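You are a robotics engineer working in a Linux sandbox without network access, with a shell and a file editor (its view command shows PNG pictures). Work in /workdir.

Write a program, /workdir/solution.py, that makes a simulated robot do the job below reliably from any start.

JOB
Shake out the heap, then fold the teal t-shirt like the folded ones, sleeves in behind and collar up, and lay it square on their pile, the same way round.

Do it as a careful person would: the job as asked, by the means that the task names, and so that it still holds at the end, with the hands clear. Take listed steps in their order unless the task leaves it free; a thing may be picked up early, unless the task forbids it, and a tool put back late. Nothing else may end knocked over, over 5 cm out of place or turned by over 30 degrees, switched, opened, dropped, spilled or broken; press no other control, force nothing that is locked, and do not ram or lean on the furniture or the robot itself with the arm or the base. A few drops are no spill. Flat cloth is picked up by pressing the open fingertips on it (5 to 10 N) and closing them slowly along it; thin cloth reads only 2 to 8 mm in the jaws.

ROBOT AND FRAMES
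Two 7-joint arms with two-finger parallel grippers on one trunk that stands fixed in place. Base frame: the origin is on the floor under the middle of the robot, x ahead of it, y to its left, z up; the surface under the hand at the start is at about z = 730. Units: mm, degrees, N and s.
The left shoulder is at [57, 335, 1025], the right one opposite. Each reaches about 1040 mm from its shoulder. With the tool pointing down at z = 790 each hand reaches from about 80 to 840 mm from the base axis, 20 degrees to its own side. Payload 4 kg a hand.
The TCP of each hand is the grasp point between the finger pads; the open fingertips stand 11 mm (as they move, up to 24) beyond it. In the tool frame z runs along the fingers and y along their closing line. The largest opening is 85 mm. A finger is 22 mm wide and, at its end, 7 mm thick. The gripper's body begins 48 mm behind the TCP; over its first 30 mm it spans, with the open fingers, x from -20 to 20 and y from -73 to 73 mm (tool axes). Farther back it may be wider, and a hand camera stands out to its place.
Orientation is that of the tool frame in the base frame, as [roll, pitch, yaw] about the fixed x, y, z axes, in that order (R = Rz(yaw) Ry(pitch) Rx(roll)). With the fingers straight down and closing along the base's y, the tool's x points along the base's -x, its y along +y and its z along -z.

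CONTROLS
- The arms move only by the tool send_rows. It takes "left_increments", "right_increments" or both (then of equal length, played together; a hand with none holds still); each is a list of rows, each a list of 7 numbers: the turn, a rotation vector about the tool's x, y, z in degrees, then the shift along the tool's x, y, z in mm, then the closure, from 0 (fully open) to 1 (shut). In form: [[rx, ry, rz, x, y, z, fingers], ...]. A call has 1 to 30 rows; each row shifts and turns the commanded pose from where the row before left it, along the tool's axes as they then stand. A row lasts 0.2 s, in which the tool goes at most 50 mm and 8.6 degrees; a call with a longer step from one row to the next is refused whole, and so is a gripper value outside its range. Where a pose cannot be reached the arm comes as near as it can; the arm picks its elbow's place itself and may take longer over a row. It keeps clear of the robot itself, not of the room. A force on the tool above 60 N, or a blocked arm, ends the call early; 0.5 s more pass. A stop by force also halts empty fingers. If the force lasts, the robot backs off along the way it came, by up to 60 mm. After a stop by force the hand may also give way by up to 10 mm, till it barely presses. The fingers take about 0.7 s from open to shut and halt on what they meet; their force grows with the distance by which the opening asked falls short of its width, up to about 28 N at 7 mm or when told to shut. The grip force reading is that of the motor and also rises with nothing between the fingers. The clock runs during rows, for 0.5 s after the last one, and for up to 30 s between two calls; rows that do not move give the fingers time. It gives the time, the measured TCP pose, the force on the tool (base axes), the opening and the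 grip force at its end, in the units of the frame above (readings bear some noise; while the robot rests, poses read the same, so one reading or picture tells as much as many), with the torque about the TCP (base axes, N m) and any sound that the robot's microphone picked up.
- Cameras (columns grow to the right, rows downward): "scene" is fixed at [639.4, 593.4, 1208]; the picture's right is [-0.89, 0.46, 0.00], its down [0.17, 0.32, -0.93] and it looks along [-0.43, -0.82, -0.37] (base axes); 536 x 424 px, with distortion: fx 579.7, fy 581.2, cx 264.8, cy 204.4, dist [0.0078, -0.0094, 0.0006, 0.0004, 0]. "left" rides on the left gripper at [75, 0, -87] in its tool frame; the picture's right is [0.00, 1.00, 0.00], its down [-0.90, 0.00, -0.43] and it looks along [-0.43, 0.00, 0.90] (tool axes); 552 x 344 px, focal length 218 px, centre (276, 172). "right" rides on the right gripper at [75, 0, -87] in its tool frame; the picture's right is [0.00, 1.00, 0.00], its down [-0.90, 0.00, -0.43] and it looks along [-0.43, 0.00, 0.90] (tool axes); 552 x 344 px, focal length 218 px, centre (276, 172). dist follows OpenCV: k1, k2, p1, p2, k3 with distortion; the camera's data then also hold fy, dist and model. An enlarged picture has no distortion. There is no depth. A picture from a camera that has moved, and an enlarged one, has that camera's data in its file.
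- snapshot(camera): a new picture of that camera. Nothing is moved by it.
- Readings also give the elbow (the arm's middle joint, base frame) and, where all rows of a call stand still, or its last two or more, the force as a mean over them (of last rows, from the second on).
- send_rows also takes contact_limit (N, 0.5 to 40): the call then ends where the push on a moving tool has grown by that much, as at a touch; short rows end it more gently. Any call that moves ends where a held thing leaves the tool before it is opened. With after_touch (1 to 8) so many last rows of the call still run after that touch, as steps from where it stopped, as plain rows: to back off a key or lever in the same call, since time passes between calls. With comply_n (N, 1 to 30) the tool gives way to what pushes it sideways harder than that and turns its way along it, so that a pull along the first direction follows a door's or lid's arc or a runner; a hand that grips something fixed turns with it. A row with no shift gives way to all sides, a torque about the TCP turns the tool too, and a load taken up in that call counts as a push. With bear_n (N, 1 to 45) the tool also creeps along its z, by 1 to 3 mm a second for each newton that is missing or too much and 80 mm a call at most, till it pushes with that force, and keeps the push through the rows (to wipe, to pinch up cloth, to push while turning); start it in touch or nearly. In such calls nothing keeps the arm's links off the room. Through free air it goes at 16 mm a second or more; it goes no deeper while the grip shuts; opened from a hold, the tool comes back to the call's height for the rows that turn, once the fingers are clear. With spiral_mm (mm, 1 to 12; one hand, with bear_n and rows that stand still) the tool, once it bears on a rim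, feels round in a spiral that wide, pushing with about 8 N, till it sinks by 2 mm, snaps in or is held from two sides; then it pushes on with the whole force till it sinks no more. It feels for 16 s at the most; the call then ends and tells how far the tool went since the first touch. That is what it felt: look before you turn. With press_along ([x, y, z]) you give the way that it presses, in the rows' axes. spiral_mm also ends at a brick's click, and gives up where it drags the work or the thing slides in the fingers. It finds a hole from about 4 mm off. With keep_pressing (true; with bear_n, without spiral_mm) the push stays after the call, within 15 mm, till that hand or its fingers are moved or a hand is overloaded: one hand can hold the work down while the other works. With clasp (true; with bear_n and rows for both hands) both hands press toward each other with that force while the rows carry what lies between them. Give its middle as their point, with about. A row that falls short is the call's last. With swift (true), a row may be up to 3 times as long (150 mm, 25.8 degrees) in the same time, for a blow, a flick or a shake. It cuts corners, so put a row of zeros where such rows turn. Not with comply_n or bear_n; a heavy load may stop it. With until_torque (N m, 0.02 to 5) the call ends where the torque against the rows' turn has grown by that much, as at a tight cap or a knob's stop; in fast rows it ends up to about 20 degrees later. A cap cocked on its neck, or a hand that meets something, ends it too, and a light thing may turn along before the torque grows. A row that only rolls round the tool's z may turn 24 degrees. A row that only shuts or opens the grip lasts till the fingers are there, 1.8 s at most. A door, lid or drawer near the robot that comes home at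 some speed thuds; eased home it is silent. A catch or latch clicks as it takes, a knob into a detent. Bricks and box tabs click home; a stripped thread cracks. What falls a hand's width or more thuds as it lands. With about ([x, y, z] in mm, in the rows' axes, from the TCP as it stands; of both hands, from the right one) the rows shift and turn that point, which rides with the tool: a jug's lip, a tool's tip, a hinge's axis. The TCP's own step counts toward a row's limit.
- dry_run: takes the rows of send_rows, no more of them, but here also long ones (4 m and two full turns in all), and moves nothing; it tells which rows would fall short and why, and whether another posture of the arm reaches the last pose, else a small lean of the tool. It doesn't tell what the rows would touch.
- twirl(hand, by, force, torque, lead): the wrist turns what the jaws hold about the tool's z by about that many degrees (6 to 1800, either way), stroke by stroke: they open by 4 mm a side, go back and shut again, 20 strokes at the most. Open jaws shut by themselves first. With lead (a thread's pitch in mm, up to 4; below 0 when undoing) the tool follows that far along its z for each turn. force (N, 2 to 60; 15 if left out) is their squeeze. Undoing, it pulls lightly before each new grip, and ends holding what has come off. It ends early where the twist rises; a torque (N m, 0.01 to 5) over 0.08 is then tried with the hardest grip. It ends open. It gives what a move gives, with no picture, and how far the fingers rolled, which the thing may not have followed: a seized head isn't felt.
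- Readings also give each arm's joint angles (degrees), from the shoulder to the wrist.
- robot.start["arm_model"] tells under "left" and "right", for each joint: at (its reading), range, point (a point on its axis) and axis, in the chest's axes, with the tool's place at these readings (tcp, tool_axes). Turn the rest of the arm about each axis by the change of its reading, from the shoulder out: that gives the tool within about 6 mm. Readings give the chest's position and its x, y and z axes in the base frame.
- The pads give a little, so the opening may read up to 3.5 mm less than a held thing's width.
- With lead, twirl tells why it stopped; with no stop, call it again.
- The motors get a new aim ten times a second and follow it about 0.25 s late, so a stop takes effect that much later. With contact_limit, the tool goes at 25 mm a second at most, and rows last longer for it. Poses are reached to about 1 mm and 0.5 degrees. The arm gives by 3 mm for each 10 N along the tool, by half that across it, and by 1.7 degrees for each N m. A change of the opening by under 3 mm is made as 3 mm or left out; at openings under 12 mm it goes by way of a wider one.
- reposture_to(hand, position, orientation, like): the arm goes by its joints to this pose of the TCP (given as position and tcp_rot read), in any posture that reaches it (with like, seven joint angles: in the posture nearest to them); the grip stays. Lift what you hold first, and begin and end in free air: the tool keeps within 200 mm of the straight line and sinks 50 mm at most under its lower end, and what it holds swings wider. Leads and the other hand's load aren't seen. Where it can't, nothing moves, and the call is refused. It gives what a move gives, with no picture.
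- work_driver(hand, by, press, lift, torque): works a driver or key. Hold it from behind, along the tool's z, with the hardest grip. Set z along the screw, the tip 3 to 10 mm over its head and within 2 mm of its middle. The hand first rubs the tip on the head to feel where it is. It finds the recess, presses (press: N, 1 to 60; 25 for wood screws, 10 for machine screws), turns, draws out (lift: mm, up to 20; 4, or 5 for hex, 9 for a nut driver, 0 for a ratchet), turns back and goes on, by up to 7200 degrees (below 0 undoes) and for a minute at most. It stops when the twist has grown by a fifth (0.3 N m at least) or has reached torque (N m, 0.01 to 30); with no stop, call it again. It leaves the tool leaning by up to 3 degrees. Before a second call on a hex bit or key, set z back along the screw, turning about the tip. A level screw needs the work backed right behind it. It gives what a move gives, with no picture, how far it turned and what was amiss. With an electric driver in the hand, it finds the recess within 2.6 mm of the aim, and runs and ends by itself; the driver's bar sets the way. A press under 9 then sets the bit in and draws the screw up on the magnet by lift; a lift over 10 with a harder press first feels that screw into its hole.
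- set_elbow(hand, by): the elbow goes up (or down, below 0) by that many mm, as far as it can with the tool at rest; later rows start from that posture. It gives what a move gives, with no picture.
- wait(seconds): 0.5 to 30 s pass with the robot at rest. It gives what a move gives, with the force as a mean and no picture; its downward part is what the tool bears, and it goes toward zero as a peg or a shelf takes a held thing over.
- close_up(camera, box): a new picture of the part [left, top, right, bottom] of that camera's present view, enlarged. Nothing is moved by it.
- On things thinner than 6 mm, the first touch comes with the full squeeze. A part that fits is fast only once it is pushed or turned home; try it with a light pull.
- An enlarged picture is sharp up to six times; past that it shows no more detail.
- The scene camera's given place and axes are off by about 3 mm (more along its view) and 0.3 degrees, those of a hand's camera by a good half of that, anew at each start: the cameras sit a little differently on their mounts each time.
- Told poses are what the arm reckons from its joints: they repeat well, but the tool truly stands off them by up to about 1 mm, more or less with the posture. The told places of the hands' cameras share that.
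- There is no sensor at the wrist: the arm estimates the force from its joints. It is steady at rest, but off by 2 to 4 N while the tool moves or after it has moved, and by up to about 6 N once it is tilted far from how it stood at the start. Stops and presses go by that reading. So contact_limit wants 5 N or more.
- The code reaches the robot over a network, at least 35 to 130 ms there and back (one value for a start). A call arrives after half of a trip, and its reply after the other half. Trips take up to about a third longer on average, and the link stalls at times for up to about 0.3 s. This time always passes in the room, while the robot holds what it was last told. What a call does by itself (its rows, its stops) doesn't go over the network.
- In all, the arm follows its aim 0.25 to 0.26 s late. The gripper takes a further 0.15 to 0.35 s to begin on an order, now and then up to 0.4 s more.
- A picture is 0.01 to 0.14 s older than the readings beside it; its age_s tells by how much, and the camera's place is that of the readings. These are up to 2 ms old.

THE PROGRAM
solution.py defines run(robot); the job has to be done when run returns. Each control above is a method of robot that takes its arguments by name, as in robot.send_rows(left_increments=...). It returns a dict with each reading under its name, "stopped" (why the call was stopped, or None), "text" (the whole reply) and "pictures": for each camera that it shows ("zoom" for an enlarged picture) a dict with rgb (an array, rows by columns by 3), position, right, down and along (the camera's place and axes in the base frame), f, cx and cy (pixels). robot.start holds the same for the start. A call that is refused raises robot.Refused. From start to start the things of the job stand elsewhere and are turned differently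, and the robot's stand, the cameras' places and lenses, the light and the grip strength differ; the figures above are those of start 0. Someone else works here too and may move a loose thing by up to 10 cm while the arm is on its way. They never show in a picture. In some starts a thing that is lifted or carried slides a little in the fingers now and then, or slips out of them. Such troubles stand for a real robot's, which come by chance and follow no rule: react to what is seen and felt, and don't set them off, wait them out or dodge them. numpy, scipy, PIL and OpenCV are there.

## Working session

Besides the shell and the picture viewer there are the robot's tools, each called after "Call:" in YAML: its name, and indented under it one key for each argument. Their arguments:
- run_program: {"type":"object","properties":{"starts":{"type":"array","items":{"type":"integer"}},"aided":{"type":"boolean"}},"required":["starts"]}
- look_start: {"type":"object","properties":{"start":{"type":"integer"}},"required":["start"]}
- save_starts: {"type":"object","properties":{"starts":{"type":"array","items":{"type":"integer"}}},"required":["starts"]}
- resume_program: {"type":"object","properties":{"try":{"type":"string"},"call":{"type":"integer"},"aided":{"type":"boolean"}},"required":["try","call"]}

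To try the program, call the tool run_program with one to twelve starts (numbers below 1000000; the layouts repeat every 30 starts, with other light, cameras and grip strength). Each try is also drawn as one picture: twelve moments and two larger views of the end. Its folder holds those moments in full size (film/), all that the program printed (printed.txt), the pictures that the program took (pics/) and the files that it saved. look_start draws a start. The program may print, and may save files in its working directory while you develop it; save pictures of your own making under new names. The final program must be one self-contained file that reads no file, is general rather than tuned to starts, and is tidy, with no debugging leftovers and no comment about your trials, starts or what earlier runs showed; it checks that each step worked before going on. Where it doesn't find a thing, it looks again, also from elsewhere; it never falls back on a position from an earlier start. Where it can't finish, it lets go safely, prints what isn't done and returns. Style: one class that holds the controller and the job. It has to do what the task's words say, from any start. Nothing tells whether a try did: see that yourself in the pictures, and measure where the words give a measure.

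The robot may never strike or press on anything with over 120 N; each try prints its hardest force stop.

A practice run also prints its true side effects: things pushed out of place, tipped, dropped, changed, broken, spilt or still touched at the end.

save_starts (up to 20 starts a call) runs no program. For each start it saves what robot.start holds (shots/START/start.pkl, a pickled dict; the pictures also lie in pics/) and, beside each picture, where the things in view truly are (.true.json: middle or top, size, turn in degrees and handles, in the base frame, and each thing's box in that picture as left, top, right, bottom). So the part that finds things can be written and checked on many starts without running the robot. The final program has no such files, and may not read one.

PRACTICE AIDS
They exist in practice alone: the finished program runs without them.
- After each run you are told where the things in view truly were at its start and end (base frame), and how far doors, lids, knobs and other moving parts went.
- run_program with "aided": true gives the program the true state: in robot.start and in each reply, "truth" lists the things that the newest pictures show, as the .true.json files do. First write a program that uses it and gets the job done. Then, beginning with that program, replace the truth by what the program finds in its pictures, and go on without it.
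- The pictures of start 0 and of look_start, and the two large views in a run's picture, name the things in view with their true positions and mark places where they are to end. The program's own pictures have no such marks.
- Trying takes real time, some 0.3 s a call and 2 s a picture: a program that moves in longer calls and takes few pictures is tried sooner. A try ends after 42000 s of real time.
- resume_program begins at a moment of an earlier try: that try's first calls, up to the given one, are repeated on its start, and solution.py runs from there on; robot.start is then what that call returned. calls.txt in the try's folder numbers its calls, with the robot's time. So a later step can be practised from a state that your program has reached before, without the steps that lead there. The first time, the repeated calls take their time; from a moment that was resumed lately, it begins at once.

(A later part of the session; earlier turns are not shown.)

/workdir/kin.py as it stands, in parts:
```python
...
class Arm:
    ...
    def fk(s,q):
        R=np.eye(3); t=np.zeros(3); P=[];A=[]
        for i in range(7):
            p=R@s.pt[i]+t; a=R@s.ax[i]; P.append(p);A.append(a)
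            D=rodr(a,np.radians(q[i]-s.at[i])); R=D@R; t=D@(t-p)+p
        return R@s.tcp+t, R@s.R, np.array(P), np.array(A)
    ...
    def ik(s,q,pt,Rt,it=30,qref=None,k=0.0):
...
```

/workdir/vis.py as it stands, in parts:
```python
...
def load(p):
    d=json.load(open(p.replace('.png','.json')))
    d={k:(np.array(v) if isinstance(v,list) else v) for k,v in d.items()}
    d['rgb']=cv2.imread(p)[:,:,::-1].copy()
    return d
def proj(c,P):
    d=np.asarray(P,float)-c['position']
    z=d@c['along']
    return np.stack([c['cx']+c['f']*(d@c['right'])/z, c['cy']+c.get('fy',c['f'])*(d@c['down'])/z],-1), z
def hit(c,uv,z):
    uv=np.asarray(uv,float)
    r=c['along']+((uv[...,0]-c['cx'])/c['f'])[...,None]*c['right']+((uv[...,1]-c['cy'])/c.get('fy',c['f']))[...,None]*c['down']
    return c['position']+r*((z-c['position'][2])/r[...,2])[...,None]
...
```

View /workdir/tmp/a.png

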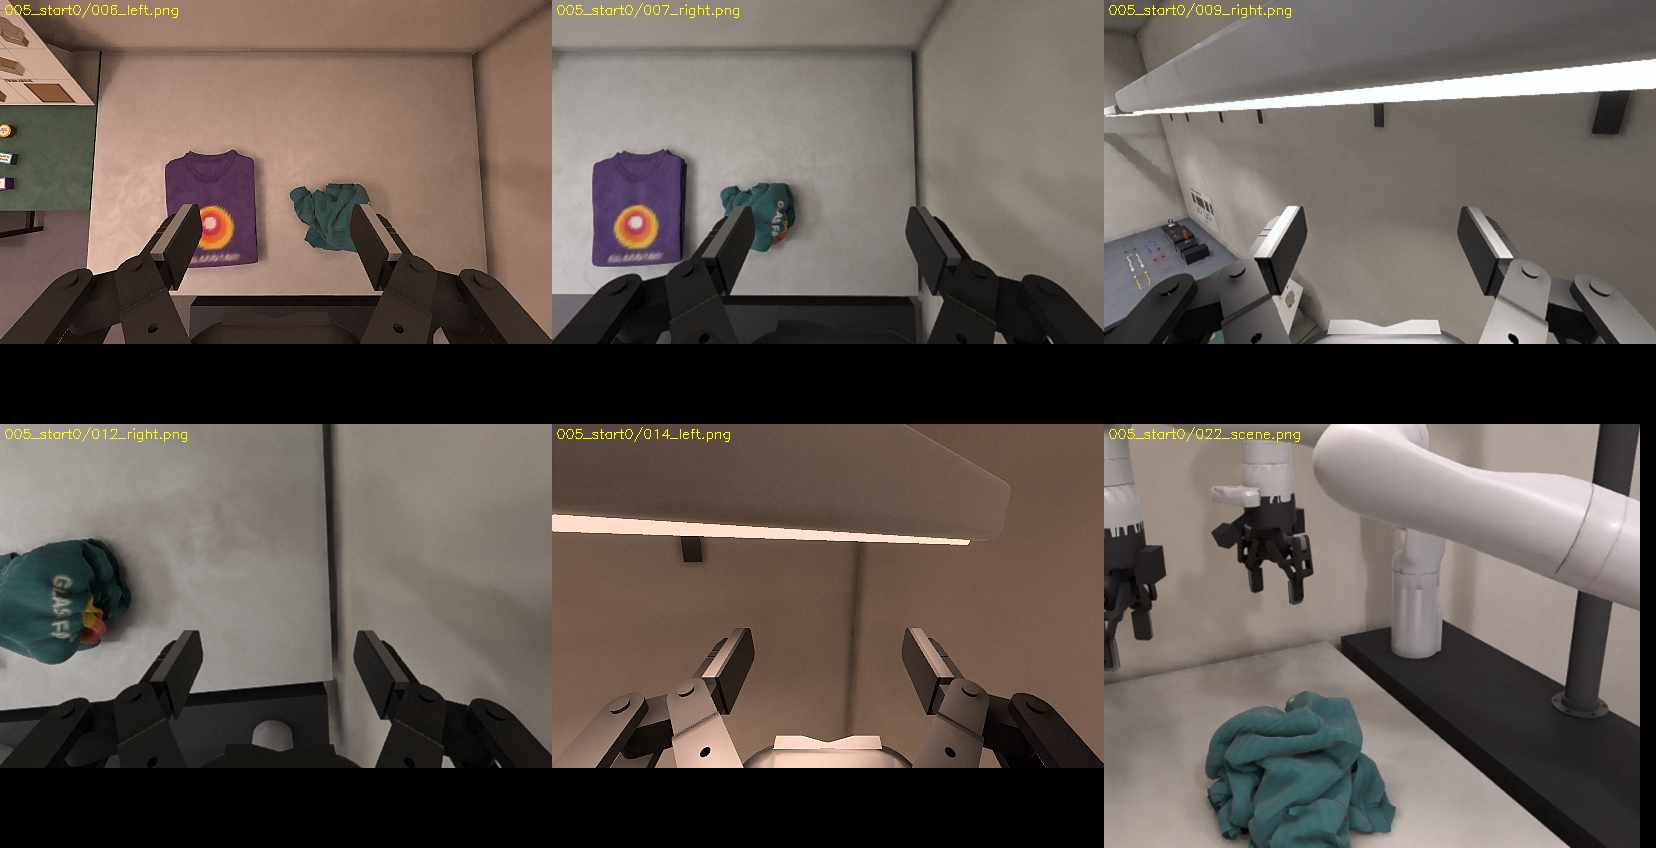

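```bash
cd /workdir; python3 - <<'E'
from vis import *
np.set_printoptions(suppress=True,precision=3)
P='runs/005_start0/pics/'
def ray(c,u,v):
    r=c['along']+(u-c['cx'])/c['f']*c['right']+(v-c['cy'])/c['f']*c['down']; return r/np.linalg.norm(r)
a=load(P+'009_right.png'); b=load(P+'014_left.png')
for c,pts in ((a,[(15,110),(552,59),(5,116),(552,87),(275,127),(505,134),(12,97)]),(b,[(0,91),(418,116),(0,107),(417,121),(140,137),(458,62),(354,0),(305,200)])):
    print(c['position'])
    for p in pts:
        r=ray(c,*p); print(p,r,'dz/dx',round(r[2]/r[0],3),'at x=1005',c['position']+r*(1005-c['position'][0])/r[0])
c=load(P+'012_right.png'); print(c['position'])
for p in [(323,0),(331,255),(331,0),(338,200),(345,255)]: print(p,hit(c,p,730))
c=load(P+'006_left.png')
for p in [(472,55),(486,200),(476,53)]: print(p,hit(c,p,730))
E
```

```text
[ 511.    18.6 1774.3]
(15, 110) [0.089 0.996 0.019] dz/dx 0.218 at x=1005 [1005.    5574.366 1881.746]
(552, 59) [ 0.967 -0.228  0.112] dz/dx 0.116 at x=1005 [1005.     -97.761 1831.476]
(5, 116) [0.066 0.998 0.003] dz/dx 0.049 at x=1005 [1005.    7465.277 1798.732]
(552, 87) [ 0.969 -0.243  0.04 ] dz/dx 0.041 at x=1005 [1005.    -105.525 1794.626]
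(275, 127) [ 0.805  0.589 -0.075] dz/dx -0.093 at x=1005 [1005.     380.244 1728.335]
(505, 134) [ 0.98  -0.178 -0.093] dz/dx -0.095 at x=1005 [1005.     -71.037 1727.547]
(12, 97) [0.091 0.994 0.055] dz/dx 0.602 at x=1005 [1005.    5406.471 2071.788]
[ 515.9  -14.5 1777.5]
(0, 91) [0.973 0.228 0.042] dz/dx 0.043 at x=1005 [1005.      99.936 1798.548]
(418, 116) [ 0.354 -0.935  0.016] dz/dx 0.046 at x=1005 [ 1005.    -1307.354  1800.003]
(0, 107) [ 0.972  0.235 -0.001] dz/dx -0.001 at x=1005 [1005.     103.923 1776.959]
(417, 121) [ 0.354 -0.935 -0.002] dz/dx -0.006 at x=1005 [ 1005.    -1306.694  1774.651]
(140, 137) [ 0.991 -0.092 -0.096] dz/dx -0.097 at x=1005 [1005.     -60.071 1730.   ]
(458, 62) [ 0.269 -0.944  0.19 ] dz/dx 0.708 at x=1005 [ 1005.    -1732.574  2123.586]
(354, 0) [ 0.548 -0.736  0.398] dz/dx 0.725 at x=1005 [1005.    -671.323 2132.287]
(305, 200) [ 0.649 -0.668 -0.364] dz/dx -0.561 at x=1005 [1005.    -517.666 1503.02 ]
[ 510.3 -386.8 1149.4]
(323, 0) [ 676.747 -483.767  730.   ]
(331, 255) [ 188.258 -477.397  730.   ]
(331, 0) [ 675.352 -496.83   730.   ]
(338, 200) [ 319.72  -497.183  730.   ]
(345, 255) [ 184.799 -508.644  730.   ]
(472, 55) [ 984.743 -478.777  730.   ]
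(486, 200) [ 487.056 -489.897  730.   ]
(476, 53) [ 992.057 -493.194  730.   ]
```

```bash
cd /workdir; cat > core.py <<'E'
import time
import numpy as np
import cv2
from scipy import ndimage
from scipy.spatial.transform import Rotation as Rot

HANDS = ("left", "right")
SHOULDER = {"left": np.array([57.0, 335.0, 1025.0]), "right": np.array([57.0, -335.0, 1025.0])}
UPPER_ARM, FOREARM, HAND = 421.0, 314.0, 310.0
DOWN = np.diag([-1.0, 1.0, -1.0])
TABLE = 730.0
MAP_X, MAP_Y, CELL = (100.0, 1000.0), (-500.0, 800.0), 2.0


class Core:
    def __init__(self, robot):
        self.robot = robot
        self.state = robot.start
        self.t0 = time.time()
        self.truth = None
        self.n = 0
        self.aim = {h: self.read_pose(h) for h in HANDS}
        xs = np.arange(MAP_X[0], MAP_X[1], CELL)
        ys = np.arange(MAP_Y[0], MAP_Y[1], CELL)
        self.grid = np.stack(np.meshgrid(xs, ys, indexing="ij"), -1)

    def log(self, *a):
        r = self.state
        print(f"[{time.time()-self.t0:6.0f} c{r['clock']:6.1f}]", *a, "|", *[
            f"{h[0]} {r[h+'_position']} F{r[h+'_wrist_force']} w{r[h+'_grip_width']} g{r[h+'_finger_force']}" for h in HANDS], r.get('stopped') or '')
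        for l in r['text'].split('\n'):
            if not l.startswith(('left_', 'right_', 'chest', 'clock')) and 'allow' not in l:
                print('     !!', l)

    def note(self, r):
        for t in r.get('truth') or []:
            if 'own_corners' in t:
                self.truth = t

    # ---- arms
    def position(self, hand):
        return np.array(self.state[hand + "_position"], float)

    def rotation(self, hand):
        return Rot.from_euler("xyz", self.state[hand + "_tcp_rot"], degrees=True).as_matrix()

    @staticmethod
    def azimuth(hand, p):
        return np.degrees(np.arctan2(p[1] - SHOULDER[hand][1], p[0] - SHOULDER[hand][0]))

    def read_pose(self, hand):
        p = self.position(hand)
        x = self.rotation(hand)[:, 0]
        yaw = np.degrees(np.arctan2(x[1], x[0]))
        near = self.azimuth(hand, p) + self.state[hand + "_joint angles"][6] * (-1 if hand == "left" else 1)
        yaw += 360 * np.round((near - yaw) / 360)
        return np.array([*p, yaw, 0.0, 0.0, 0.0])

    @staticmethod
    def least_lean(hand, p):
        r = np.hypot(*(p[:2] - SHOULDER[hand][:2]))
        lean = np.arange(0.0, 130.0, 0.25)
        out = r - HAND * np.sin(np.radians(lean))
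        up = p[2] - SHOULDER[hand][2] + HAND * np.cos(np.radians(lean))
        d = np.hypot(out, up)
        bend = np.arccos(np.clip((FOREARM ** 2 + d ** 2 - UPPER_ARM ** 2) / (2 * FOREARM * d), -1, 1))
        wrist = np.degrees(np.arctan2(up, out) - bend) - lean + 90
        excess = np.maximum(d - 715, 0) + 3 * np.maximum(wrist - 105, 0)
        return lean[np.argmin(excess)]

    def frame(self, hand, pose):
        az = self.azimuth(hand, pose)
        lean = max(pose[4], self.least_lean(hand, pose[:3]))
        R = Rot.from_euler("ZXYZ"[0:1], az, degrees=True) * Rot.from_euler("XYZ", [pose[5], -lean, pose[3] - az + 180], degrees=True)
        return R.as_matrix() @ DOWN

    def pose(self, hand, p=None, yaw=None, lean=0.0, side=0.0, grip=None):
        q = self.aim[hand].copy()
        if p is not None:
            q[:3] = p
        if yaw is not None:
            q[3] = self.azimuth(hand, q) if yaw == "arm" else yaw
        q[4], q[5] = lean, side
        if grip is not None:
            q[6] = grip
        return q

    def play(self, samples, **options):
        count = len(next(iter(samples.values())))
        for first in range(0, count, 30):
            rows = {}
            for hand, poses in samples.items():
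                p, R = self.position(hand), self.rotation(hand)
                rows[hand + "_increments"] = out = []
                for q in poses[first:first + 30]:
                    S = self.frame(hand, q)
                    out.append([float(v) for v in (*Rot.from_matrix(R.T @ S).as_rotvec(degrees=True), *(R.T @ (q[:3] - p)), np.clip(q[6], 0, 1))])
                    p, R = q[:3], S
                self.aim[hand] = q.copy()
            self.state = self.robot.send_rows(**rows, **options)
            self.note(self.state)
            if self.state["stopped"]:
                for hand in samples:
                    self.aim[hand][:3] = self.position(hand)
                break
        return self.state["stopped"]

    def sample(self, paths, speed, least=1):
        legs = max(len(p) for p in paths.values())
        u = np.linspace(0, legs, 24 * legs + 1)
        dense, cost = {}, np.full(len(u) - 1, 1e-4)
        turn = min(22.0, max(7.0, speed / 30))
        for hand, path in paths.items():
            start = self.aim[hand].copy()
            start[:3] = self.position(hand)
            keys = np.array([start] + list(path) + [path[-1]] * (legs - len(path)))
            dense[hand] = q = np.stack([np.interp(u, np.arange(legs + 1), k) for k in keys.T], 1)
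            R = Rot.from_matrix([self.frame(hand, v) for v in q])
            cost = np.maximum(cost, np.degrees((R[:-1].inv() * R[1:]).magnitude()) / turn)
            cost = np.maximum(cost, np.linalg.norm(np.diff(q[:, :3], axis=0), axis=1) / (speed * 0.2))
            cost = np.maximum(cost, np.abs(np.diff(q[:, 6])) / 0.35)
        total = np.r_[0, np.cumsum(cost)]
        count = max(least, int(np.ceil(total[-1] + 1)))
        steps = np.ones(count)
        steps[[0, -1]] = 0.5
        at = np.cumsum(steps) / steps.sum() * total[-1]
        return {h: np.stack([np.interp(at, total, k) for k in q.T], 1) for h, q in dense.items()}

    def move(self, speed=500.0, least=1, options=None, tag='', **paths):
        paths = {h: p if isinstance(p, list) else [p] for h, p in paths.items()}
        options = dict(options or {})
        if speed > 225:
            options["swift"] = True
        stopped = self.play(self.sample(paths, speed, least), **options)
        self.log("move", tag)
        return stopped

    # ---- cameras
    def picture(self, camera):
        r = self.robot.snapshot(camera=camera)
        self.note(r)
        return r["pictures"][camera]

    @staticmethod
    def project(pic, points):
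        d = points - pic["position"]
        depth = np.maximum(d @ pic["along"], 1e-3)
        return np.stack([pic["cx"] + pic["f"] * (d @ pic["right"]) / depth - 0.5,
                         pic["cy"] + pic["f"] * (d @ pic["down"]) / depth - 0.5], -1).astype(np.float32)

    @staticmethod
    def teal(rgb):
        c = cv2.GaussianBlur(rgb.astype(np.float32), (0, 0), 0.7) + 6
        return (np.minimum(c[..., 1], c[..., 2] * 1.15) - c[..., 0]) / (c[..., 1] + c[..., 0])

    def on_plane(self, pic, image, z, border=0.0):
        uv = self.project(pic, np.dstack([self.grid, np.full(self.grid.shape[:2], z)]))
        return cv2.remap(image, uv, None, cv2.INTER_LINEAR, borderValue=border)

    @staticmethod
    def free_view():
        m = np.ones((344, 552), np.float32)
        side = np.array([(0, 335), (55, 272), (112, 262), (140, 240), (178, 200), (207, 200), (207, 240), (182, 300), (190, 312), (276, 305), (276, 344), (0, 344)])
        cv2.fillPoly(m, [side, side * [-1, 1] + [555, 0]], 0)
        return m

    def silhouette(self, pics, z):
        seen = np.zeros(self.grid.shape[:2], bool)
        cloth = np.ones_like(seen)
        for pic in pics:
            ok = self.on_plane(pic, self.free_view(), z) > 0.99
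            t = self.on_plane(pic, self.teal(pic["rgb"]), z) > 0.11
            rgb = pic["rgb"].astype(np.float32)
            t |= self.on_plane(pic, (rgb[..., 0] - rgb[..., 2]) / (rgb[..., 0] + rgb[..., 2] + 20), z) > 0.3
            cloth &= t | ~ok
            seen |= ok
        cloth = ndimage.binary_opening(cloth & seen, iterations=1)
        labels, n = ndimage.label(cloth)
        t = sum(self.on_plane(p, self.teal(p["rgb"]), z) > 0.11 for p in pics)
        best = 1 + np.argmax(ndimage.sum(t, labels, range(1, n + 1)))
        return ndimage.binary_fill_holes(labels == best)

    def dump(self, name, pic, mask, points=(), z=TABLE + 5):
        im = self.on_plane(pic, pic["rgb"], z)[:, :, ::-1].copy()
        cs, _ = cv2.findContours(mask.astype(np.uint8), cv2.RETR_LIST, cv2.CHAIN_APPROX_NONE)
        cv2.drawContours(im, cs, -1, (0, 255, 255), 1)
        for p in points:
            cv2.circle(im, (int((p[1] - MAP_Y[0]) / CELL), int((p[0] - MAP_X[0]) / CELL)), 4, (0, 0, 255), -1)
        if self.truth:
            for k, p in enumerate(self.truth['own_corners'] + [self.truth['neck']]):
                cv2.circle(im, (int((p[1] - MAP_Y[0]) / CELL), int((p[0] - MAP_X[0]) / CELL)), 5, [(255, 0, 0), (255, 128, 0), (255, 0, 255), (255, 128, 255), (255, 255, 255)][k], 1)
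        self.n += 1
        cv2.imwrite(f"dbg_{self.n:02d}_{name}.png", im[::-1, ::-1])
        if self.truth:
            print('   truth', name, self.truth['own_corners'], self.truth['neck'], self.truth['lies_open'])
E
cat > mk.sh <<'E'
#!/bin/bash
cat core.py $1 > solution.py
E
cat > e3.py <<'E'


class Exp(Core):
    def closing_yaw(self, hand, p, direction):
        az = self.azimuth(hand, p)
        if self.least_lean(hand, np.array([*p[:2], TABLE + 60])) > 0:
            return az
        yaw = np.degrees(np.arctan2(direction[1], direction[0])) + 90
        return az + (yaw - az + 90) % 180 - 90

    def pinch(self, hand, p, direction, width, force, clear=120):
        yaw = self.closing_yaw(hand, p, direction)
        g = 1 - width / 85
        lean = self.least_lean(hand, np.array([*p[:2], TABLE + 60]))
        here = self.position(hand)
        path = [self.pose(hand, [*p[:2], TABLE + clear + 60], yaw, lean, grip=g), self.pose(hand, [*p[:2], TABLE + 50], yaw, lean, grip=g)]
        self.move(**{hand: path}, tag='above')
        self.move(**{hand: self.pose(hand, [*p[:2], TABLE + (32 if width < 70 else 22)], yaw, lean)}, speed=100, tag='near')
        q = self.aim[hand].copy()
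        q[:3] = self.position(hand)
        self.play({hand: np.array([q] * 4)}, bear_n=force)
        self.log('pressed')
        q[:3] = self.position(hand)
        s = np.array([q] * 8)
        s[:, 6] = np.minimum(1, np.linspace(g, 1 + (1 - g) / 7, 9)[1:])
        self.play({hand: s}, bear_n=force)
        self.log('closed')

    def job(self):
        v = int(abs(self.state['left_position'][0]) * 10) % 3
        width = (85, 60, 40)[v]
        print('variant', v, width)
        R, L = 'right', 'left'
        self.move(left=self.pose(L, [420, 180, 1200], 'arm', 20), right=self.pose(R, [420, -180, 1200], 'arm', 20))
        pics = [self.picture(h) for h in HANDS]
        mask = self.silhouette(pics, TABLE + 10)
        pts = self.grid[mask]
        c = pts.mean(0)
        tip = pts[np.argmax(np.linalg.norm(pts - c, axis=1))]
        d = (tip - c) / np.linalg.norm(tip - c)
        p = pts[np.linalg.norm(pts - tip, axis=1) < 55].mean(0)
        self.dump('heap', pics[0], mask, [p])
        side = self.pose(L, [470, 520, 1080], 'arm', 15, -50)
        self.move(left=side)
        A = np.array([540.0, 110.0])
        B = np.array([380.0, -390.0])
        u = (A - B) / np.linalg.norm(A - B)
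        for it in range(3):
            self.pinch(R, p, [-d[1], d[0]], width, 8)
            self.move(right=[self.pose(R, [*p, 900]), self.pose(R, [*A, 1350], 'arm'), self.pose(R, [*A, 1640], 'arm')], left=side, speed=400, tag='lift')
            q = self.aim[R]
            s = np.array([q] * 8)
            s[:, 1] += [-60, -60, 30, 30, -60, -60, 0, 0]
            s[:, 2] += [-50, -50, 0, 0, -50, -50, 0, 0]
            self.play({R: s}, swift=True)
            self.log('shaken')
            pic = self.picture(L)
            self.picture('scene')
            print('   truth hang', self.truth)
            low = min(k[2] for k in self.truth['own_corners'] + self.truth['corners'])
            length = 1640 - low
            z0 = min(1640, TABLE + length + 20)
            z1 = max(TABLE + 100, z0 - 470)
            print('length', length)
            self.move(right=[self.pose(R, [*A, z0], 'arm'), self.pose(R, [*B, z1], 'arm')],
                      left=self.pose(L, [450, 230, 1150], 'arm', 20, -10), speed=300, tag='lay')
            pic = self.picture(L)
            mask = self.silhouette([pic], TABLE + 5)
            pts = self.grid[mask]
            tip = pts[np.argmax(pts @ u)]
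            p = pts[np.linalg.norm(pts - tip, axis=1) < 55].mean(0)
            d = u
            self.dump('laid', pic, mask, [p])
            if it == 2 or (it == 1 and length > 780):
                break
            self.move(right=self.pose(R, grip=0.3), left=side, tag='release')
        self.pinch(L, p, [-d[1], d[0]], width, 8)
        span = length - 90
        self.move(left=[self.pose(L, [*p, 900]), self.pose(L, [560, span - 340, 1350], 'arm')],
                  right=[self.pose(R), self.pose(R, [560, -340, 1350], 'arm')], speed=350, tag='both up')
        self.move(right=self.pose(R, [560, -420, 1350]), speed=100, options=dict(contact_limit=6), tag='stretch')
        self.picture('scene')
        print('   truth span', np.linalg.norm(self.position(L) - self.position(R)), self.truth)
        yl, yr = self.position(L)[1] - 8, self.position(R)[1] + 8
        self.move(left=[self.pose(L, [800, yl, 1290], 'arm'), self.pose(L, [260, yl, 830], 0)],
                  right=[self.pose(R, [800, yr, 1290], 'arm'), self.pose(R, [260, yr, 830], 0)], speed=300, tag='lay both')
        self.move(left=self.pose(L, grip=0.3), right=self.pose(R, grip=0.3), tag='open')
        self.move(left=self.pose(L, [480, 150, 1330], 'arm', 25, grip=0), right=self.pose(R, [480, -150, 1330], 'arm', 25, grip=0))
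        pics = [self.picture(h) for h in HANDS]
        self.dump('diag', pics[0], self.silhouette(pics, TABLE + 5))
        for box in ([138, 20, 414, 192], [200, 60, 338, 146]):
            self.robot.close_up(camera=R, box=box)


def run(robot):
    Exp(robot).job()
E
./mk.sh e3.py
cat > mock0.py <<'E'
# kinematic-only stand-in, to catch slips of the pen before a real try
import pickle, numpy as np, sys, cv2, os
from scipy.spatial.transform import Rotation as Rot
from kin import Arm
from vis import hit, proj
class Refused(Exception): pass
class Mock:
    Refused=Refused
    def __init__(s,n):
        s.start=pickle.load(open(f'/workdir/shots/{n}/start.pkl','rb')); s.arm={h:Arm(h) for h in ('left','right')}
        s.q={h:np.array(s.start[h+'_joint angles']) for h in s.arm}; s.g={h:0 for h in s.arm}; s.t=0
        for h in s.arm: s.q[h]=s.arm[h].ik(s.q[h],np.array(s.start[h+'_position']),Rot.from_euler('xyz',s.start[h+'_tcp_rot'],degrees=True).as_matrix())[0]
    def rep(s,txt=''):
        r=dict(stopped=None,text='clock'+txt,clock=s.t,pictures={},truth=[dict(own_corners=[[500,0,800]]*4,corners=[[500,0,800]]*4,neck=[500,0,800],lies_open=0)])
        for h,a in s.arm.items():
            p,R,P,_=a.fk(s.q[h]); r[h+'_position']=p.round(1).tolist(); r[h+'_tcp_rot']=Rot.from_matrix(R).as_euler('xyz',degrees=True).round(1).tolist()
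            r[h+'_wrist_force']=[0,0,0]; r[h+'_grip_width']=round(85*(1-s.g[h]),1); r[h+'_finger_force']=0; r[h+'_joint angles']=s.q[h].round(1).tolist()
        return r
    def send_rows(s,left_increments=None,right_increments=None,swift=False,**k):
        txt=''
        for h,rows in (('left',left_increments),('right',right_increments)):
            if not rows: continue
            n=len(rows); assert n<=30
            p,R,_,_=s.arm[h].fk(s.q[h]); m=3 if swift else 1
            for r in rows:
                if np.linalg.norm(r[3:6])>50*m or np.linalg.norm(r[:3])>8.6*m: raise Refused(str(r))
                p=p+R@r[3:6]; R=R@Rot.from_rotvec(r[:3],degrees=True).as_matrix(); s.g[h]=r[6]
                q0=s.q[h]; s.q[h],e,er,P=s.arm[h].ik(s.q[h],p,R,12)
                if e>2 or er>1: txt+=f'\n{h} short {e:.0f} {er:.0f} at {p.round()} q {s.q[h].round()}'
                if min(P[3][1],P[5][1])<-440: txt+=f'\n{h} near wall {P[3].round()} {P[5].round()}'
                if np.abs(s.q[h]-q0).max()>30: txt+=f'\n{h} fast joint {(s.q[h]-q0).round()}'
        s.t+=0.2*n+0.65
        return s.rep(txt)
    def snapshot(s,camera):
        r=s.rep(); src=s.start['pictures']['left']
        if camera=='scene': r['pictures'][camera]=s.start['pictures'][camera]; return r
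        p,R,_,_=s.arm[camera].fk(s.q[camera])
        c=dict(position=p+R@[75,0,-87],right=R[:,1],down=R@[-.9028,0,-.43],along=R@[-.43,0,.9028],f=217.5,cx=276.,cy=172.)
        uv,_=proj(src,hit(c,np.stack(np.meshgrid(np.arange(552),np.arange(344)),-1),730))
        c['rgb']=cv2.remap(src['rgb'],uv.astype('f4'),None,1,borderValue=(128,128,128)); r['pictures'][camera]=c
        return r
    def close_up(s,camera,box): return s.snapshot(camera)
if __name__=='__main__':
    import solution
    os.makedirs('tmp/mock',exist_ok=True); os.chdir('tmp/mock')
    solution.run(Mock(int(sys.argv[1])))
E
python3 mock0.py 0 | cut -c1-220; python3 -c "
import pickle
for i in range(30):
    s=pickle.load(open(f'shots/{i}/start.pkl','rb')); print(i,int(abs(s['left_position'][0])*10)%3,end=' | ')"
```

```text
variant 0 85
[     0 c   2.9] move  | l [420.0, 180.0, 1200.0] F[0, 0, 0] w85.0 g0 r [420.0, -180.0, 1200.0] F[0, 0, 0] w85.0 g0 
   truth heap [[500, 0, 800], [500, 0, 800], [500, 0, 800], [500, 0, 800]] [500, 0, 800] 0
[     0 c   4.7] move  | l [470.1, 520.0, 1080.0] F[0, 0, 0] w85.0 g0 r [420.0, -180.0, 1200.0] F[0, 0, 0] w85.0 g0 
[     0 c   6.6] move above | l [470.1, 520.0, 1080.0] F[0, 0, 0] w85.0 g0 r [356.4, 20.3, 780.0] F[0, 0, 0] w85.0 g0 
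[     0 c   7.8] move near | l [470.1, 520.0, 1080.0] F[0, 0, 0] w85.0 g0 r [356.5, 20.4, 752.0] F[0, 0, 0] w85.0 g0 
[     0 c   9.2] pressed | l [470.1, 520.0, 1080.0] F[0, 0, 0] w85.0 g0 r [356.5, 20.4, 752.0] F[0, 0, 0] w85.0 g0 
[     0 c  11.5] closed | l [470.1, 520.0, 1080.0] F[0, 0, 0] w85.0 g0 r [356.5, 20.4, 752.0] F[0, 0, 0] w0.0 g0 
[     0 c  14.8] move lift | l [470.0, 520.0, 1080.0] F[0, 0, 0] w85.0 g0 r [540.0, 110.0, 1640.0] F[0, 0, 0] w0.0 g0 
[     0 c  17.0] shaken | l [470.0, 520.0, 1080.0] F[0, 0, 0] w85.0 g0 r [540.0, 110.0, 1640.0] F[0, 0, 0] w0.0 g0 
   truth hang {'own_corners': [[500, 0, 800], [500, 0, 800], [500, 0, 800], [500, 0, 800]], 'corners': [[500, 0, 800], [500, 0, 800], [500, 0, 800], [500, 0, 800]], 'neck': [500, 0, 800], 'lies_open': 0}
length 840
[     0 c  21.4] move lay | l [450.2, 230.1, 1150.3] F[0, 0, 0] w85.0 g0 r [380.1, -390.1, 1120.0] F[0, 0, 0] w0.0 g0 
   truth laid [[500, 0, 800], [500, 0, 800], [500, 0, 800], [500, 0, 800]] [500, 0, 800] 0
[     0 c  23.1] move release | l [469.9, 520.0, 1080.1] F[0, 0, 0] w85.0 g0 r [380.0, -390.0, 1120.0] F[0, 0, 0] w59.5 g0 
[     0 c  25.3] move above | l [469.9, 520.0, 1080.1] F[0, 0, 0] w85.0 g0 r [447.0, -18.6, 780.0] F[0, 0, 0] w85.0 g0 
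[     0 c  26.6] move near | l [469.9, 520.0, 1080.1] F[0, 0, 0] w85.0 g0 r [446.9, -18.6, 752.0] F[0, 0, 0] w85.0 g0 
[     0 c  28.0] pressed | l [469.9, 520.0, 1080.1] F[0, 0, 0] w85.0 g0 r [446.9, -18.6, 752.0] F[0, 0, 0] w85.0 g0 
[     0 c  30.3] closed | l [469.9, 520.0, 1080.1] F[0, 0, 0] w85.0 g0 r [446.9, -18.6, 752.0] F[0, 0, 0] w0.0 g0 
[     0 c  33.5] move lift | l [470.0, 520.0, 1080.0] F[0, 0, 0] w85.0 g0 r [539.9, 110.0, 1640.0] F[0, 0, 0] w0.0 g0 
[     0 c  35.8] shaken | l [470.0, 520.0, 1080.0] F[0, 0, 0] w85.0 g0 r [540.0, 110.0, 1640.0] F[0, 0, 0] w0.0 g0 
   truth hang {'own_corners': [[500, 0, 800], [500, 0, 800], [500, 0, 800], [500, 0, 800]], 'corners': [[500, 0, 800], [500, 0, 800], [500, 0, 800], [500, 0, 800]], 'neck': [500, 0, 800], 'lies_open': 0}
length 840
[     0 c  40.2] move lay | l [449.7, 230.0, 1150.0] F[0, 0, 0] w85.0 g0 r [380.2, -390.1, 1120.0] F[0, 0, 0] w0.0 g0 
   truth laid [[500, 0, 800], [500, 0, 800], [500, 0, 800], [500, 0, 800]] [500, 0, 800] 0
[     1 c  42.7] move above | l [447.1, -18.9, 780.1] F[0, 0, 0] w85.0 g0 r [380.2, -390.1, 1120.0] F[0, 0, 0] w0.0 g0 
[     1 c  44.0] move near | l [446.9, -18.6, 752.0] F[0, 0, 0] w85.0 g0 r [380.2, -390.1, 1120.0] F[0, 0, 0] w0.0 g0 
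[     1 c  45.4] pressed | l [446.9, -18.6, 752.0] F[0, 0, 0] w85.0 g0 r [380.2, -390.1, 1120.0] F[0, 0, 0] w0.0 g0 
[     1 c  47.7] closed | l [446.9, -18.6, 752.0] F[0, 0, 0] w0.0 g0 r [380.2, -390.1, 1120.0] F[0, 0, 0] w0.0 g0 
[     1 c  51.1] move both up | l [559.4, 410.3, 1349.8] F[0, 0, 0] w0.0 g0 r [560.0, -340.1, 1350.0] F[0, 0, 0] w0.0 g0 
[     1 c  52.8] move stretch | l [559.4, 410.3, 1349.8] F[0, 0, 0] w0.0 g0 r [560.0, -420.0, 1350.0] F[0, 0, 0] w0.0 g0 
   truth span 830.3002408767566 {'own_corners': [[500, 0, 800], [500, 0, 800], [500, 0, 800], [500, 0, 800]], 'corners': [[500, 0, 800], [500, 0, 800], [500, 0, 800], [500, 0, 800]], 'neck': [500, 0, 800], 'lies_open': 0
[     1 c  57.0] move lay both | l [260.3, 402.0, 829.9] F[0, 0, 0] w0.0 g0 r [260.0, -411.9, 830.0] F[0, 0, 0] w0.0 g0 
     !! right near wall [ 286. -448. 1360.] [ 592. -412. 1422.]
     !! right near wall [ 236. -458. 1385.] [ 548. -412. 1384.]
     !! right near wall [ 197. -457. 1402.] [ 503. -412. 1347.]
     !! right near wall [ 165. -451. 1414.] [ 459. -412. 1309.]
     !! right near wall [ 141. -443. 1422.] [ 415. -412. 1271.]
     !! right near wall [ 130. -444. 1424.] [ 260. -412. 1139.]
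[     1 c  58.3] move open | l [260.0, 402.3, 830.0] F[0, 0, 0] w59.5 g0 r [260.0, -412.0, 830.0] F[0, 0, 0] w59.5 g0 
     !! right near wall [ 130. -444. 1424.] [ 260. -412. 1139.]
     !! right near wall [ 130. -444. 1424.] [ 260. -412. 1139.]
     !! right near wall [ 130. -444. 1424.] [ 260. -412. 1139.]
[     1 c  60.5] move  | l [479.7, 150.3, 1330.2] F[0, 0, 0] w85.0 g0 r [479.9, -150.1, 1330.1] F[0, 0, 0] w85.0 g0 
   truth diag [[500, 0, 800], [500, 0, 800], [500, 0, 800], [500, 0, 800]] [500, 0, 800] 0
0 0 | 1 1 | 2 0 | 3 1 | 4 0 | 5 2 | 6 2 | 7 1 | 8 1 | 9 2 | 10 2 | 11 1 | 12 1 | 13 1 | 14 0 | 15 1 | 16 2 | 17 2 | 18 2 | 19 0 | 20 1 | 21 1 | 22 0 | 23 0 | 24 1 | 25 2 | 26 0 | 27 1 | 28 0 | 29 2 | 
```

Call:
run_program:
  starts: [0,12,10,22,1,6,2,5,15,19,3,9]
  aided: true

```text
start 0: the program ran to its end; ended at 126 s after 50 calls; force stops 0; side effects: none; picture: runs/006_start0/film.png
truly, at the start (base frame, mm): teal t-shirt middle [446.0, 8.0, 774.0], its own corners (two of the hem, then the upper outer ends) [[540.0, 15.0, 733.0], [436.0, -11.0, 732.0], [527.0, 133.0, 742.0], [515.0, -52.0, 731.0]], the middle of its top edge [337.0, 39.0, 734.0], 12% lying open; folded purple t-shirt middle [466.0, 400.0, 759.0], turned -86.0 degrees; folded grey t-shirt middle [482.0, 408.0, 739.0], turned -89.0 degrees
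truly, at the end (base frame, mm): teal t-shirt middle [311.0, -8.0, 743.0], its own corners (two of the hem, then the upper outer ends) [[487.0, -132.0, 732.0], [236.0, -395.0, 731.0], [576.0, -89.0, 734.0], [265.0, 241.0, 747.0]], the middle of its top edge [394.0, 241.0, 734.0], 50% lying open
451.1, 229.9, 1149.5] F[-0.6, 2.0, -0.5] w85.1 g0.1 r [381.9, -389.4, 1028.6] F[1.8, 0.6, -0.6] w4.0 g27.7 
   truth laid [[453.0, -284.0, 743.0], [397.0, -393.0, 1011.0], [506.0, -17.0, 741.0], [445.0, 87.0, 735.0]] [591.0, -2.0, 738.0] 0.26
[  4888 c  94.6] move above | l [508.7, 146.1, 779.8] F[1.0, -2.1, 0.1] w85.1 g0.0 r [381.9, -389.5, 1028.5] F[0.8, 0.1, -0.7] w4.0 g27.9 
[  4935 c  95.9] move near | l [508.8, 147.8, 751.6] F[2.0, -0.2, 0.7] w85.1 g0.1 r [381.9, -389.5, 1028.4] F[0.7, -0.2, -0.7] w4.0 g27.7 
[  4996 c  97.3] pressed | l [510.4, 147.5, 743.1] F[-0.6, -0.4, 6.4] w85.6 g0.6 r [381.8, -389.5, 1028.5] F[1.2, 0.7, -0.1] w4.0 g27.9 
[  5409 c 106.7] closed | l [511.6, 145.7, 757.0] F[0.7, 0.2, 7.6] w6.8 g11.3 r [381.8, -389.5, 1028.5] F[0.1, -0.8, -1.2] w4.0 g27.5 
[  5514 c 110.7] move both up | l [562.0, 318.6, 1345.5] F[-1.6, -0.3, -1.6] w6.4 g10.0 r [559.8, -338.7, 1350.4] F[1.1, 1.1, -0.3] w4.0 g27.2 
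[  5597 c 114.5] move stretch | l [561.6, 314.0, 1345.1] F[-1.2, -2.5, -2.0] w6.8 g11.3 r [560.1, -401.9, 1349.4] F[1.7, 4.3, -1.2] w4.0 g27.7 stopped in row 6 (right hand): the force on the tool changed by as much as was asked; the commanded pose now lies on the row's line, as far along as the tool got
     !! stopped in row 6 (right hand): the force on the tool changed by as much as was asked; the commanded pose now lies on the row's line, as far along as the tool got
   truth span 715.914485116763 {'name': 'teal t-shirt', 'centre': [572.0, -1.0, 1232.0], 'corners': [[542.0, 319.0, 1342.0], [537.0, -401.0, 1338.0], [592.0, -402.0, 1350.0], [590.0, 316.0, 1321.0]], 'top_z': 1363.0, 'own_corners': [[549.0, -120.0, 1018.0], [582.0, -404.0, 1341.0], [589.0, -76.0, 967.0], [594.0, 263.0, 1287.0]], 'lies_open': 0.14, 'neck': [598.0, 243.0, 1153.0]}
[  5780 c 121.9] move lay both | l [262.4, 305.5, 831.3] F[-0.7, -2.3, -0.9] w6.8 g11.0 r [262.6, -400.0, 827.8] F[1.6, 3.8, -1.1] w4.0 g27.4 
[  5807 c 123.0] move open | l [261.4, 306.6, 831.2] F[0.7, 0.1, 0.2] w44.9 g0.0 r [260.4, -396.3, 829.8] F[0.4, -0.4, 0.4] w44.9 g0.0 
     !! left hand out of reach, approached as far as the arm can: row 2 (row 2: joint 4 at its end (1 is at the shoulder); short by 4.0 mm and 0.0 degrees)
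[  5843 c 125.7] move  | l [479.7, 149.3, 1329.9] F[0.5, 1.8, -2.2] w83.6 g0.2 r [479.7, -150.1, 1330.0] F[-0.3, -2.1, 0.5] w82.7 g0.1 
   truth diag [[487.0, -132.0, 732.0], [236.0, -395.0, 731.0], [576.0, -89.0, 734.0], [265.0, 241.0, 747.0]] [394.0, 241.0, 734.0] 0.5

start 12: the program ran to its end; ended at 110 s after 50 calls; force stops 0; side effects: none; picture: runs/006_start12/film.png
truly, at the start (base frame, mm): teal t-shirt middle [446.0, 8.0, 774.0], its own corners (two of the hem, then the upper outer ends) [[540.0, 15.0, 733.0], [436.0, -11.0, 732.0], [527.0, 133.0, 742.0], [515.0, -52.0, 731.0]], the middle of its top edge [337.0, 39.0, 734.0], 12% lying open; folded purple t-shirt middle [477.0, 464.0, 759.0], turned -93.0 degrees
truly, at the end (base frame, mm): teal t-shirt middle [318.0, -117.0, 739.0], its own corners (two of the hem, then the upper outer ends) [[290.0, 298.0, 732.0], [549.0, 101.0, 739.0], [479.0, -388.0, 741.0], [394.0, -123.0, 738.0]], the middle of its top edge [215.0, -410.0, 748.0], 52% lying open
 -0.4, 0.3] w85.1 g0.0 r [540.2, 109.6, 1640.4] F[1.2, -1.2, -4.2] w5.3 g19.8 
   truth hang {'name': 'teal t-shirt', 'centre': [577.0, 150.0, 1295.0], 'corners': [[511.0, 146.0, 1294.0], [590.0, 62.0, 1197.0], [636.0, 223.0, 1004.0], [560.0, 259.0, 918.0]], 'top_z': 1669.0, 'own_corners': [[562.0, 240.0, 906.0], [628.0, 189.0, 994.0], [508.0, 160.0, 1416.0], [573.0, 89.0, 1234.0]], 'lies_open': 0.06, 'neck': [546.0, 110.0, 1615.0]}
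length 734.0
[  3725 c  79.3] move lay | l [450.2, 229.6, 1148.9] F[-0.7, -0.6, 0.4] w85.1 g0.0 r [379.1, -387.3, 1012.0] F[0.1, 0.4, -2.7] w5.3 g19.8 
   truth laid [[474.0, 174.0, 732.0], [585.0, 4.0, 745.0], [437.0, -355.0, 750.0], [386.0, -292.0, 741.0]] [364.0, -391.0, 992.0] 0.25
[  3841 c  82.2] move above | l [476.3, 141.4, 780.0] F[0.0, -0.6, -0.7] w60.5 g0.0 r [379.2, -387.2, 1012.0] F[2.9, 1.7, -2.8] w5.3 g19.6 
[  3883 c  83.2] move near | l [474.1, 142.1, 762.2] F[1.3, -0.5, 1.3] w60.5 g0.1 r [379.2, -387.2, 1012.0] F[2.9, 2.1, -2.0] w5.3 g19.2 
[  3942 c  84.6] pressed | l [474.4, 142.3, 752.9] F[1.2, -1.2, 2.7] w60.5 g0.3 r [379.2, -387.2, 1012.0] F[2.8, 2.2, -2.0] w5.3 g19.6 
[  4117 c  88.5] closed | l [477.0, 140.3, 755.7] F[2.1, -0.7, 8.8] w5.6 g12.9 r [379.1, -387.2, 1012.0] F[3.3, 2.1, -1.8] w5.3 g20.0 
[  4320 c  92.6] move both up | l [562.4, 305.0, 1345.3] F[1.5, -2.4, -0.9] w5.6 g12.8 r [560.1, -340.3, 1349.8] F[1.9, 3.4, -2.5] w5.3 g19.8 
[  4485 c  96.4] move stretch | l [562.5, 301.4, 1344.7] F[1.3, -7.6, -0.3] w6.7 g15.0 r [560.7, -417.7, 1350.1] F[0.6, 6.9, -2.6] w5.9 g20.3 
   truth span 719.1225278073271 {'name': 'teal t-shirt', 'centre': [575.0, -113.0, 1221.0], 'corners': [[549.0, 304.0, 1338.0], [545.0, -419.0, 1316.0], [616.0, -430.0, 1256.0], [591.0, 302.0, 1310.0]], 'top_z': 1351.0, 'own_corners': [[554.0, 300.0, 1320.0], [598.0, 117.0, 1010.0], [621.0, -395.0, 1083.0], [527.0, -128.0, 1077.0]], 'lies_open': 0.15, 'neck': [555.0, -424.0, 1314.0]}
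[  4798 c 104.6] move lay both | l [260.3, 294.4, 831.2] F[-2.2, -5.0, -0.4] w6.4 g14.7 r [260.5, -417.4, 829.7] F[1.6, 4.9, 2.2] w5.6 g19.8 
[  4864 c 106.3] move open | l [261.5, 295.6, 830.1] F[-0.2, 0.1, -0.1] w59.6 g0.2 r [260.3, -410.8, 829.5] F[0.3, 0.4, -0.6] w59.9 g0.0 
[  4878 c 109.0] move  | l [473.5, 148.9, 1330.3] F[-1.1, -0.4, 0.3] w84.0 g0.1 r [478.5, -148.5, 1329.4] F[2.4, -0.1, -1.7] w83.2 g0.0 
   truth diag [[290.0, 298.0, 732.0], [549.0, 101.0, 739.0], [479.0, -388.0, 741.0], [394.0, -123.0, 738.0]] [215.0, -410.0, 748.0] 0.52

start 10: the program ran to its end; ended at 114 s after 50 calls; force stops 0; side effects: none; picture: runs/006_start10/film.png
truly, at the start (base frame, mm): teal t-shirt middle [446.0, 7.0, 774.0], its own corners (two of the hem, then the upper outer ends) [[540.0, 15.0, 733.0], [436.0, -11.0, 732.0], [527.0, 133.0, 742.0], [515.0, -52.0, 731.0]], the middle of its top edge [337.0, 39.0, 734.0], 12% lying open; folded purple t-shirt middle [474.0, 523.0, 759.0], turned -68.0 degrees; folded grey t-shirt middle [483.0, 527.0, 739.0], turned -70.0 degrees
truly, at the end (base frame, mm): teal t-shirt middle [296.0, -149.0, 744.0], its own corners (two of the hem, then the upper outer ends) [[301.0, 240.0, 732.0], [381.0, 38.0, 732.0], [307.0, -385.0, 731.0], [550.0, -111.0, 731.0]], the middle of its top edge [278.0, -374.0, 731.0], 38% lying open
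], [571.0, 256.0, 1096.0], [579.0, 92.0, 1556.0], [512.0, 215.0, 1126.0]], 'lies_open': 0.07, 'neck': [499.0, 170.0, 1497.0]}
length 731.0
[  4008 c  81.3] move lay | l [450.2, 229.2, 1148.5] F[-1.3, 1.3, -0.6] w85.3 g0.1 r [377.9, -387.3, 1008.9] F[0.2, 2.8, -1.0] w4.4 g24.9 
   truth laid [[528.0, 86.0, 732.0], [479.0, -27.0, 759.0], [395.0, -387.0, 869.0], [355.0, -57.0, 746.0]] [412.0, -313.0, 850.0] 0.22
[  4204 c  84.6] move above | l [517.8, 54.8, 780.1] F[0.3, 0.8, 1.5] w39.9 g0.1 r [378.1, -387.2, 1008.7] F[0.2, 1.0, 0.4] w4.4 g24.9 
[  4262 c  85.6] move near | l [517.9, 54.0, 761.7] F[1.0, -1.2, 0.1] w39.9 g0.0 r [378.1, -387.2, 1008.6] F[0.5, 0.3, 0.0] w4.4 g24.9 
[  4339 c  87.0] pressed | l [518.8, 53.1, 755.2] F[-1.4, 1.0, 8.5] w40.3 g1.9 r [377.9, -387.2, 1008.7] F[0.5, 0.5, 0.0] w4.4 g25.1 
[  4742 c  95.1] closed | l [520.0, 52.5, 756.7] F[-0.3, -0.9, 8.3] w6.7 g3.7 r [378.0, -387.2, 1008.7] F[0.7, 0.6, 0.1] w4.4 g24.8 
[  4904 c  98.5] move both up | l [560.2, 299.4, 1346.5] F[0.3, -1.4, 0.3] w6.7 g3.9 r [561.6, -340.6, 1349.2] F[-0.6, 3.8, -0.2] w4.4 g24.5 
[  5089 c 102.7] move stretch | l [559.8, 292.9, 1346.2] F[1.3, -7.7, -1.4] w8.0 g6.9 r [560.7, -416.1, 1349.4] F[2.2, 8.1, -0.6] w4.8 g24.5 stopped in row 5 (right hand): the force on the tool changed by as much as was asked; the commanded pose now lies on the row's line, as far along as the tool got
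     !! stopped in row 5 (right hand): the force on the tool changed by as much as was asked; the commanded pose now lies on the row's line, as far along as the tool got
   truth span 709.007792622902 {'name': 'teal t-shirt', 'centre': [563.0, -106.0, 1244.0], 'corners': [[536.0, 296.0, 1319.0], [551.0, -420.0, 1321.0], [597.0, -427.0, 1337.0], [593.0, 288.0, 1329.0]], 'top_z': 1364.0, 'own_corners': [[538.0, 293.0, 1305.0], [546.0, 82.0, 1111.0], [592.0, -373.0, 1222.0], [556.0, -88.0, 959.0]], 'lies_open': 0.15, 'neck': [523.0, -321.0, 1252.0]}
[  5414 c 110.0] move lay both | l [261.7, 285.2, 830.4] F[0.5, -3.0, 0.7] w7.6 g6.0 r [259.0, -415.4, 831.0] F[1.2, 5.2, 0.1] w4.8 g24.9 
[  5449 c 111.3] move open | l [260.1, 286.0, 829.9] F[0.6, -1.0, -0.5] w60.1 g0.1 r [260.6, -409.3, 830.0] F[1.5, -0.1, 0.8] w59.2 g0.1 
[  5464 c 113.9] move  | l [476.7, 149.0, 1329.6] F[-0.3, -0.4, -1.6] w84.0 g0.0 r [478.8, -150.0, 1330.3] F[-1.2, 0.4, 0.7] w83.2 g0.2 
   truth diag [[301.0, 240.0, 732.0], [381.0, 38.0, 732.0], [307.0, -385.0, 731.0], [550.0, -111.0, 731.0]] [278.0, -374.0, 731.0] 0.38

start 22: the program ran to its end; ended at 123 s after 50 calls; force stops 0; side effects: none; picture: runs/006_start22/film.png
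truly, at the start (base frame, mm): teal t-shirt middle [430.0, 28.0, 784.0], its own corners (two of the hem, then the upper outer ends) [[348.0, 67.0, 732.0], [373.0, 50.0, 732.0], [342.0, -20.0, 756.0], [353.0, -13.0, 731.0]], the middle of its top edge [460.0, 19.0, 817.0], 10% lying open; folded purple t-shirt middle [475.0, 404.0, 759.0], turned -102.0 degrees; folded grey t-shirt middle [490.0, 408.0, 739.0], turned -105.0 degrees
truly, at the end (base frame, mm): teal t-shirt middle [328.0, -63.0, 740.0], its own corners (two of the hem, then the upper outer ends) [[289.0, -445.0, 732.0], [449.0, -145.0, 736.0], [352.0, 278.0, 771.0], [496.0, -237.0, 731.0]], the middle of its top edge [478.0, 114.0, 732.0], 46% lying open
'corners': [[461.0, 194.0, 1024.0], [490.0, 57.0, 1282.0], [569.0, 70.0, 1140.0], [546.0, 246.0, 1036.0]], 'top_z': 1680.0, 'own_corners': [[570.0, 115.0, 1670.0], [510.0, 220.0, 1254.0], [514.0, 209.0, 893.0], [523.0, 60.0, 1140.0]], 'lies_open': 0.06, 'neck': [508.0, 203.0, 993.0]}
length 747.0
[  3766 c  86.8] move lay | l [451.1, 230.1, 1150.4] F[1.3, 0.1, 1.6] w85.3 g0.1 r [380.4, -391.0, 1028.3] F[-2.3, -1.4, 2.4] w4.7 g20.9 
   truth laid [[414.0, -410.0, 1009.0], [467.0, -222.0, 763.0], [499.0, 108.0, 745.0], [354.0, -240.0, 731.0]] [417.0, 15.0, 732.0] 0.24
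[  3927 c  90.2] move above | l [487.9, 85.6, 781.5] F[0.6, -0.8, 0.0] w85.3 g0.0 r [380.3, -391.2, 1028.2] F[-1.8, -0.3, 1.5] w4.7 g20.8 
[  3979 c  91.4] move near | l [487.2, 84.3, 751.6] F[0.9, -0.2, 2.9] w85.3 g0.0 r [380.3, -391.2, 1028.3] F[-1.7, -0.4, 1.7] w4.7 g20.8 
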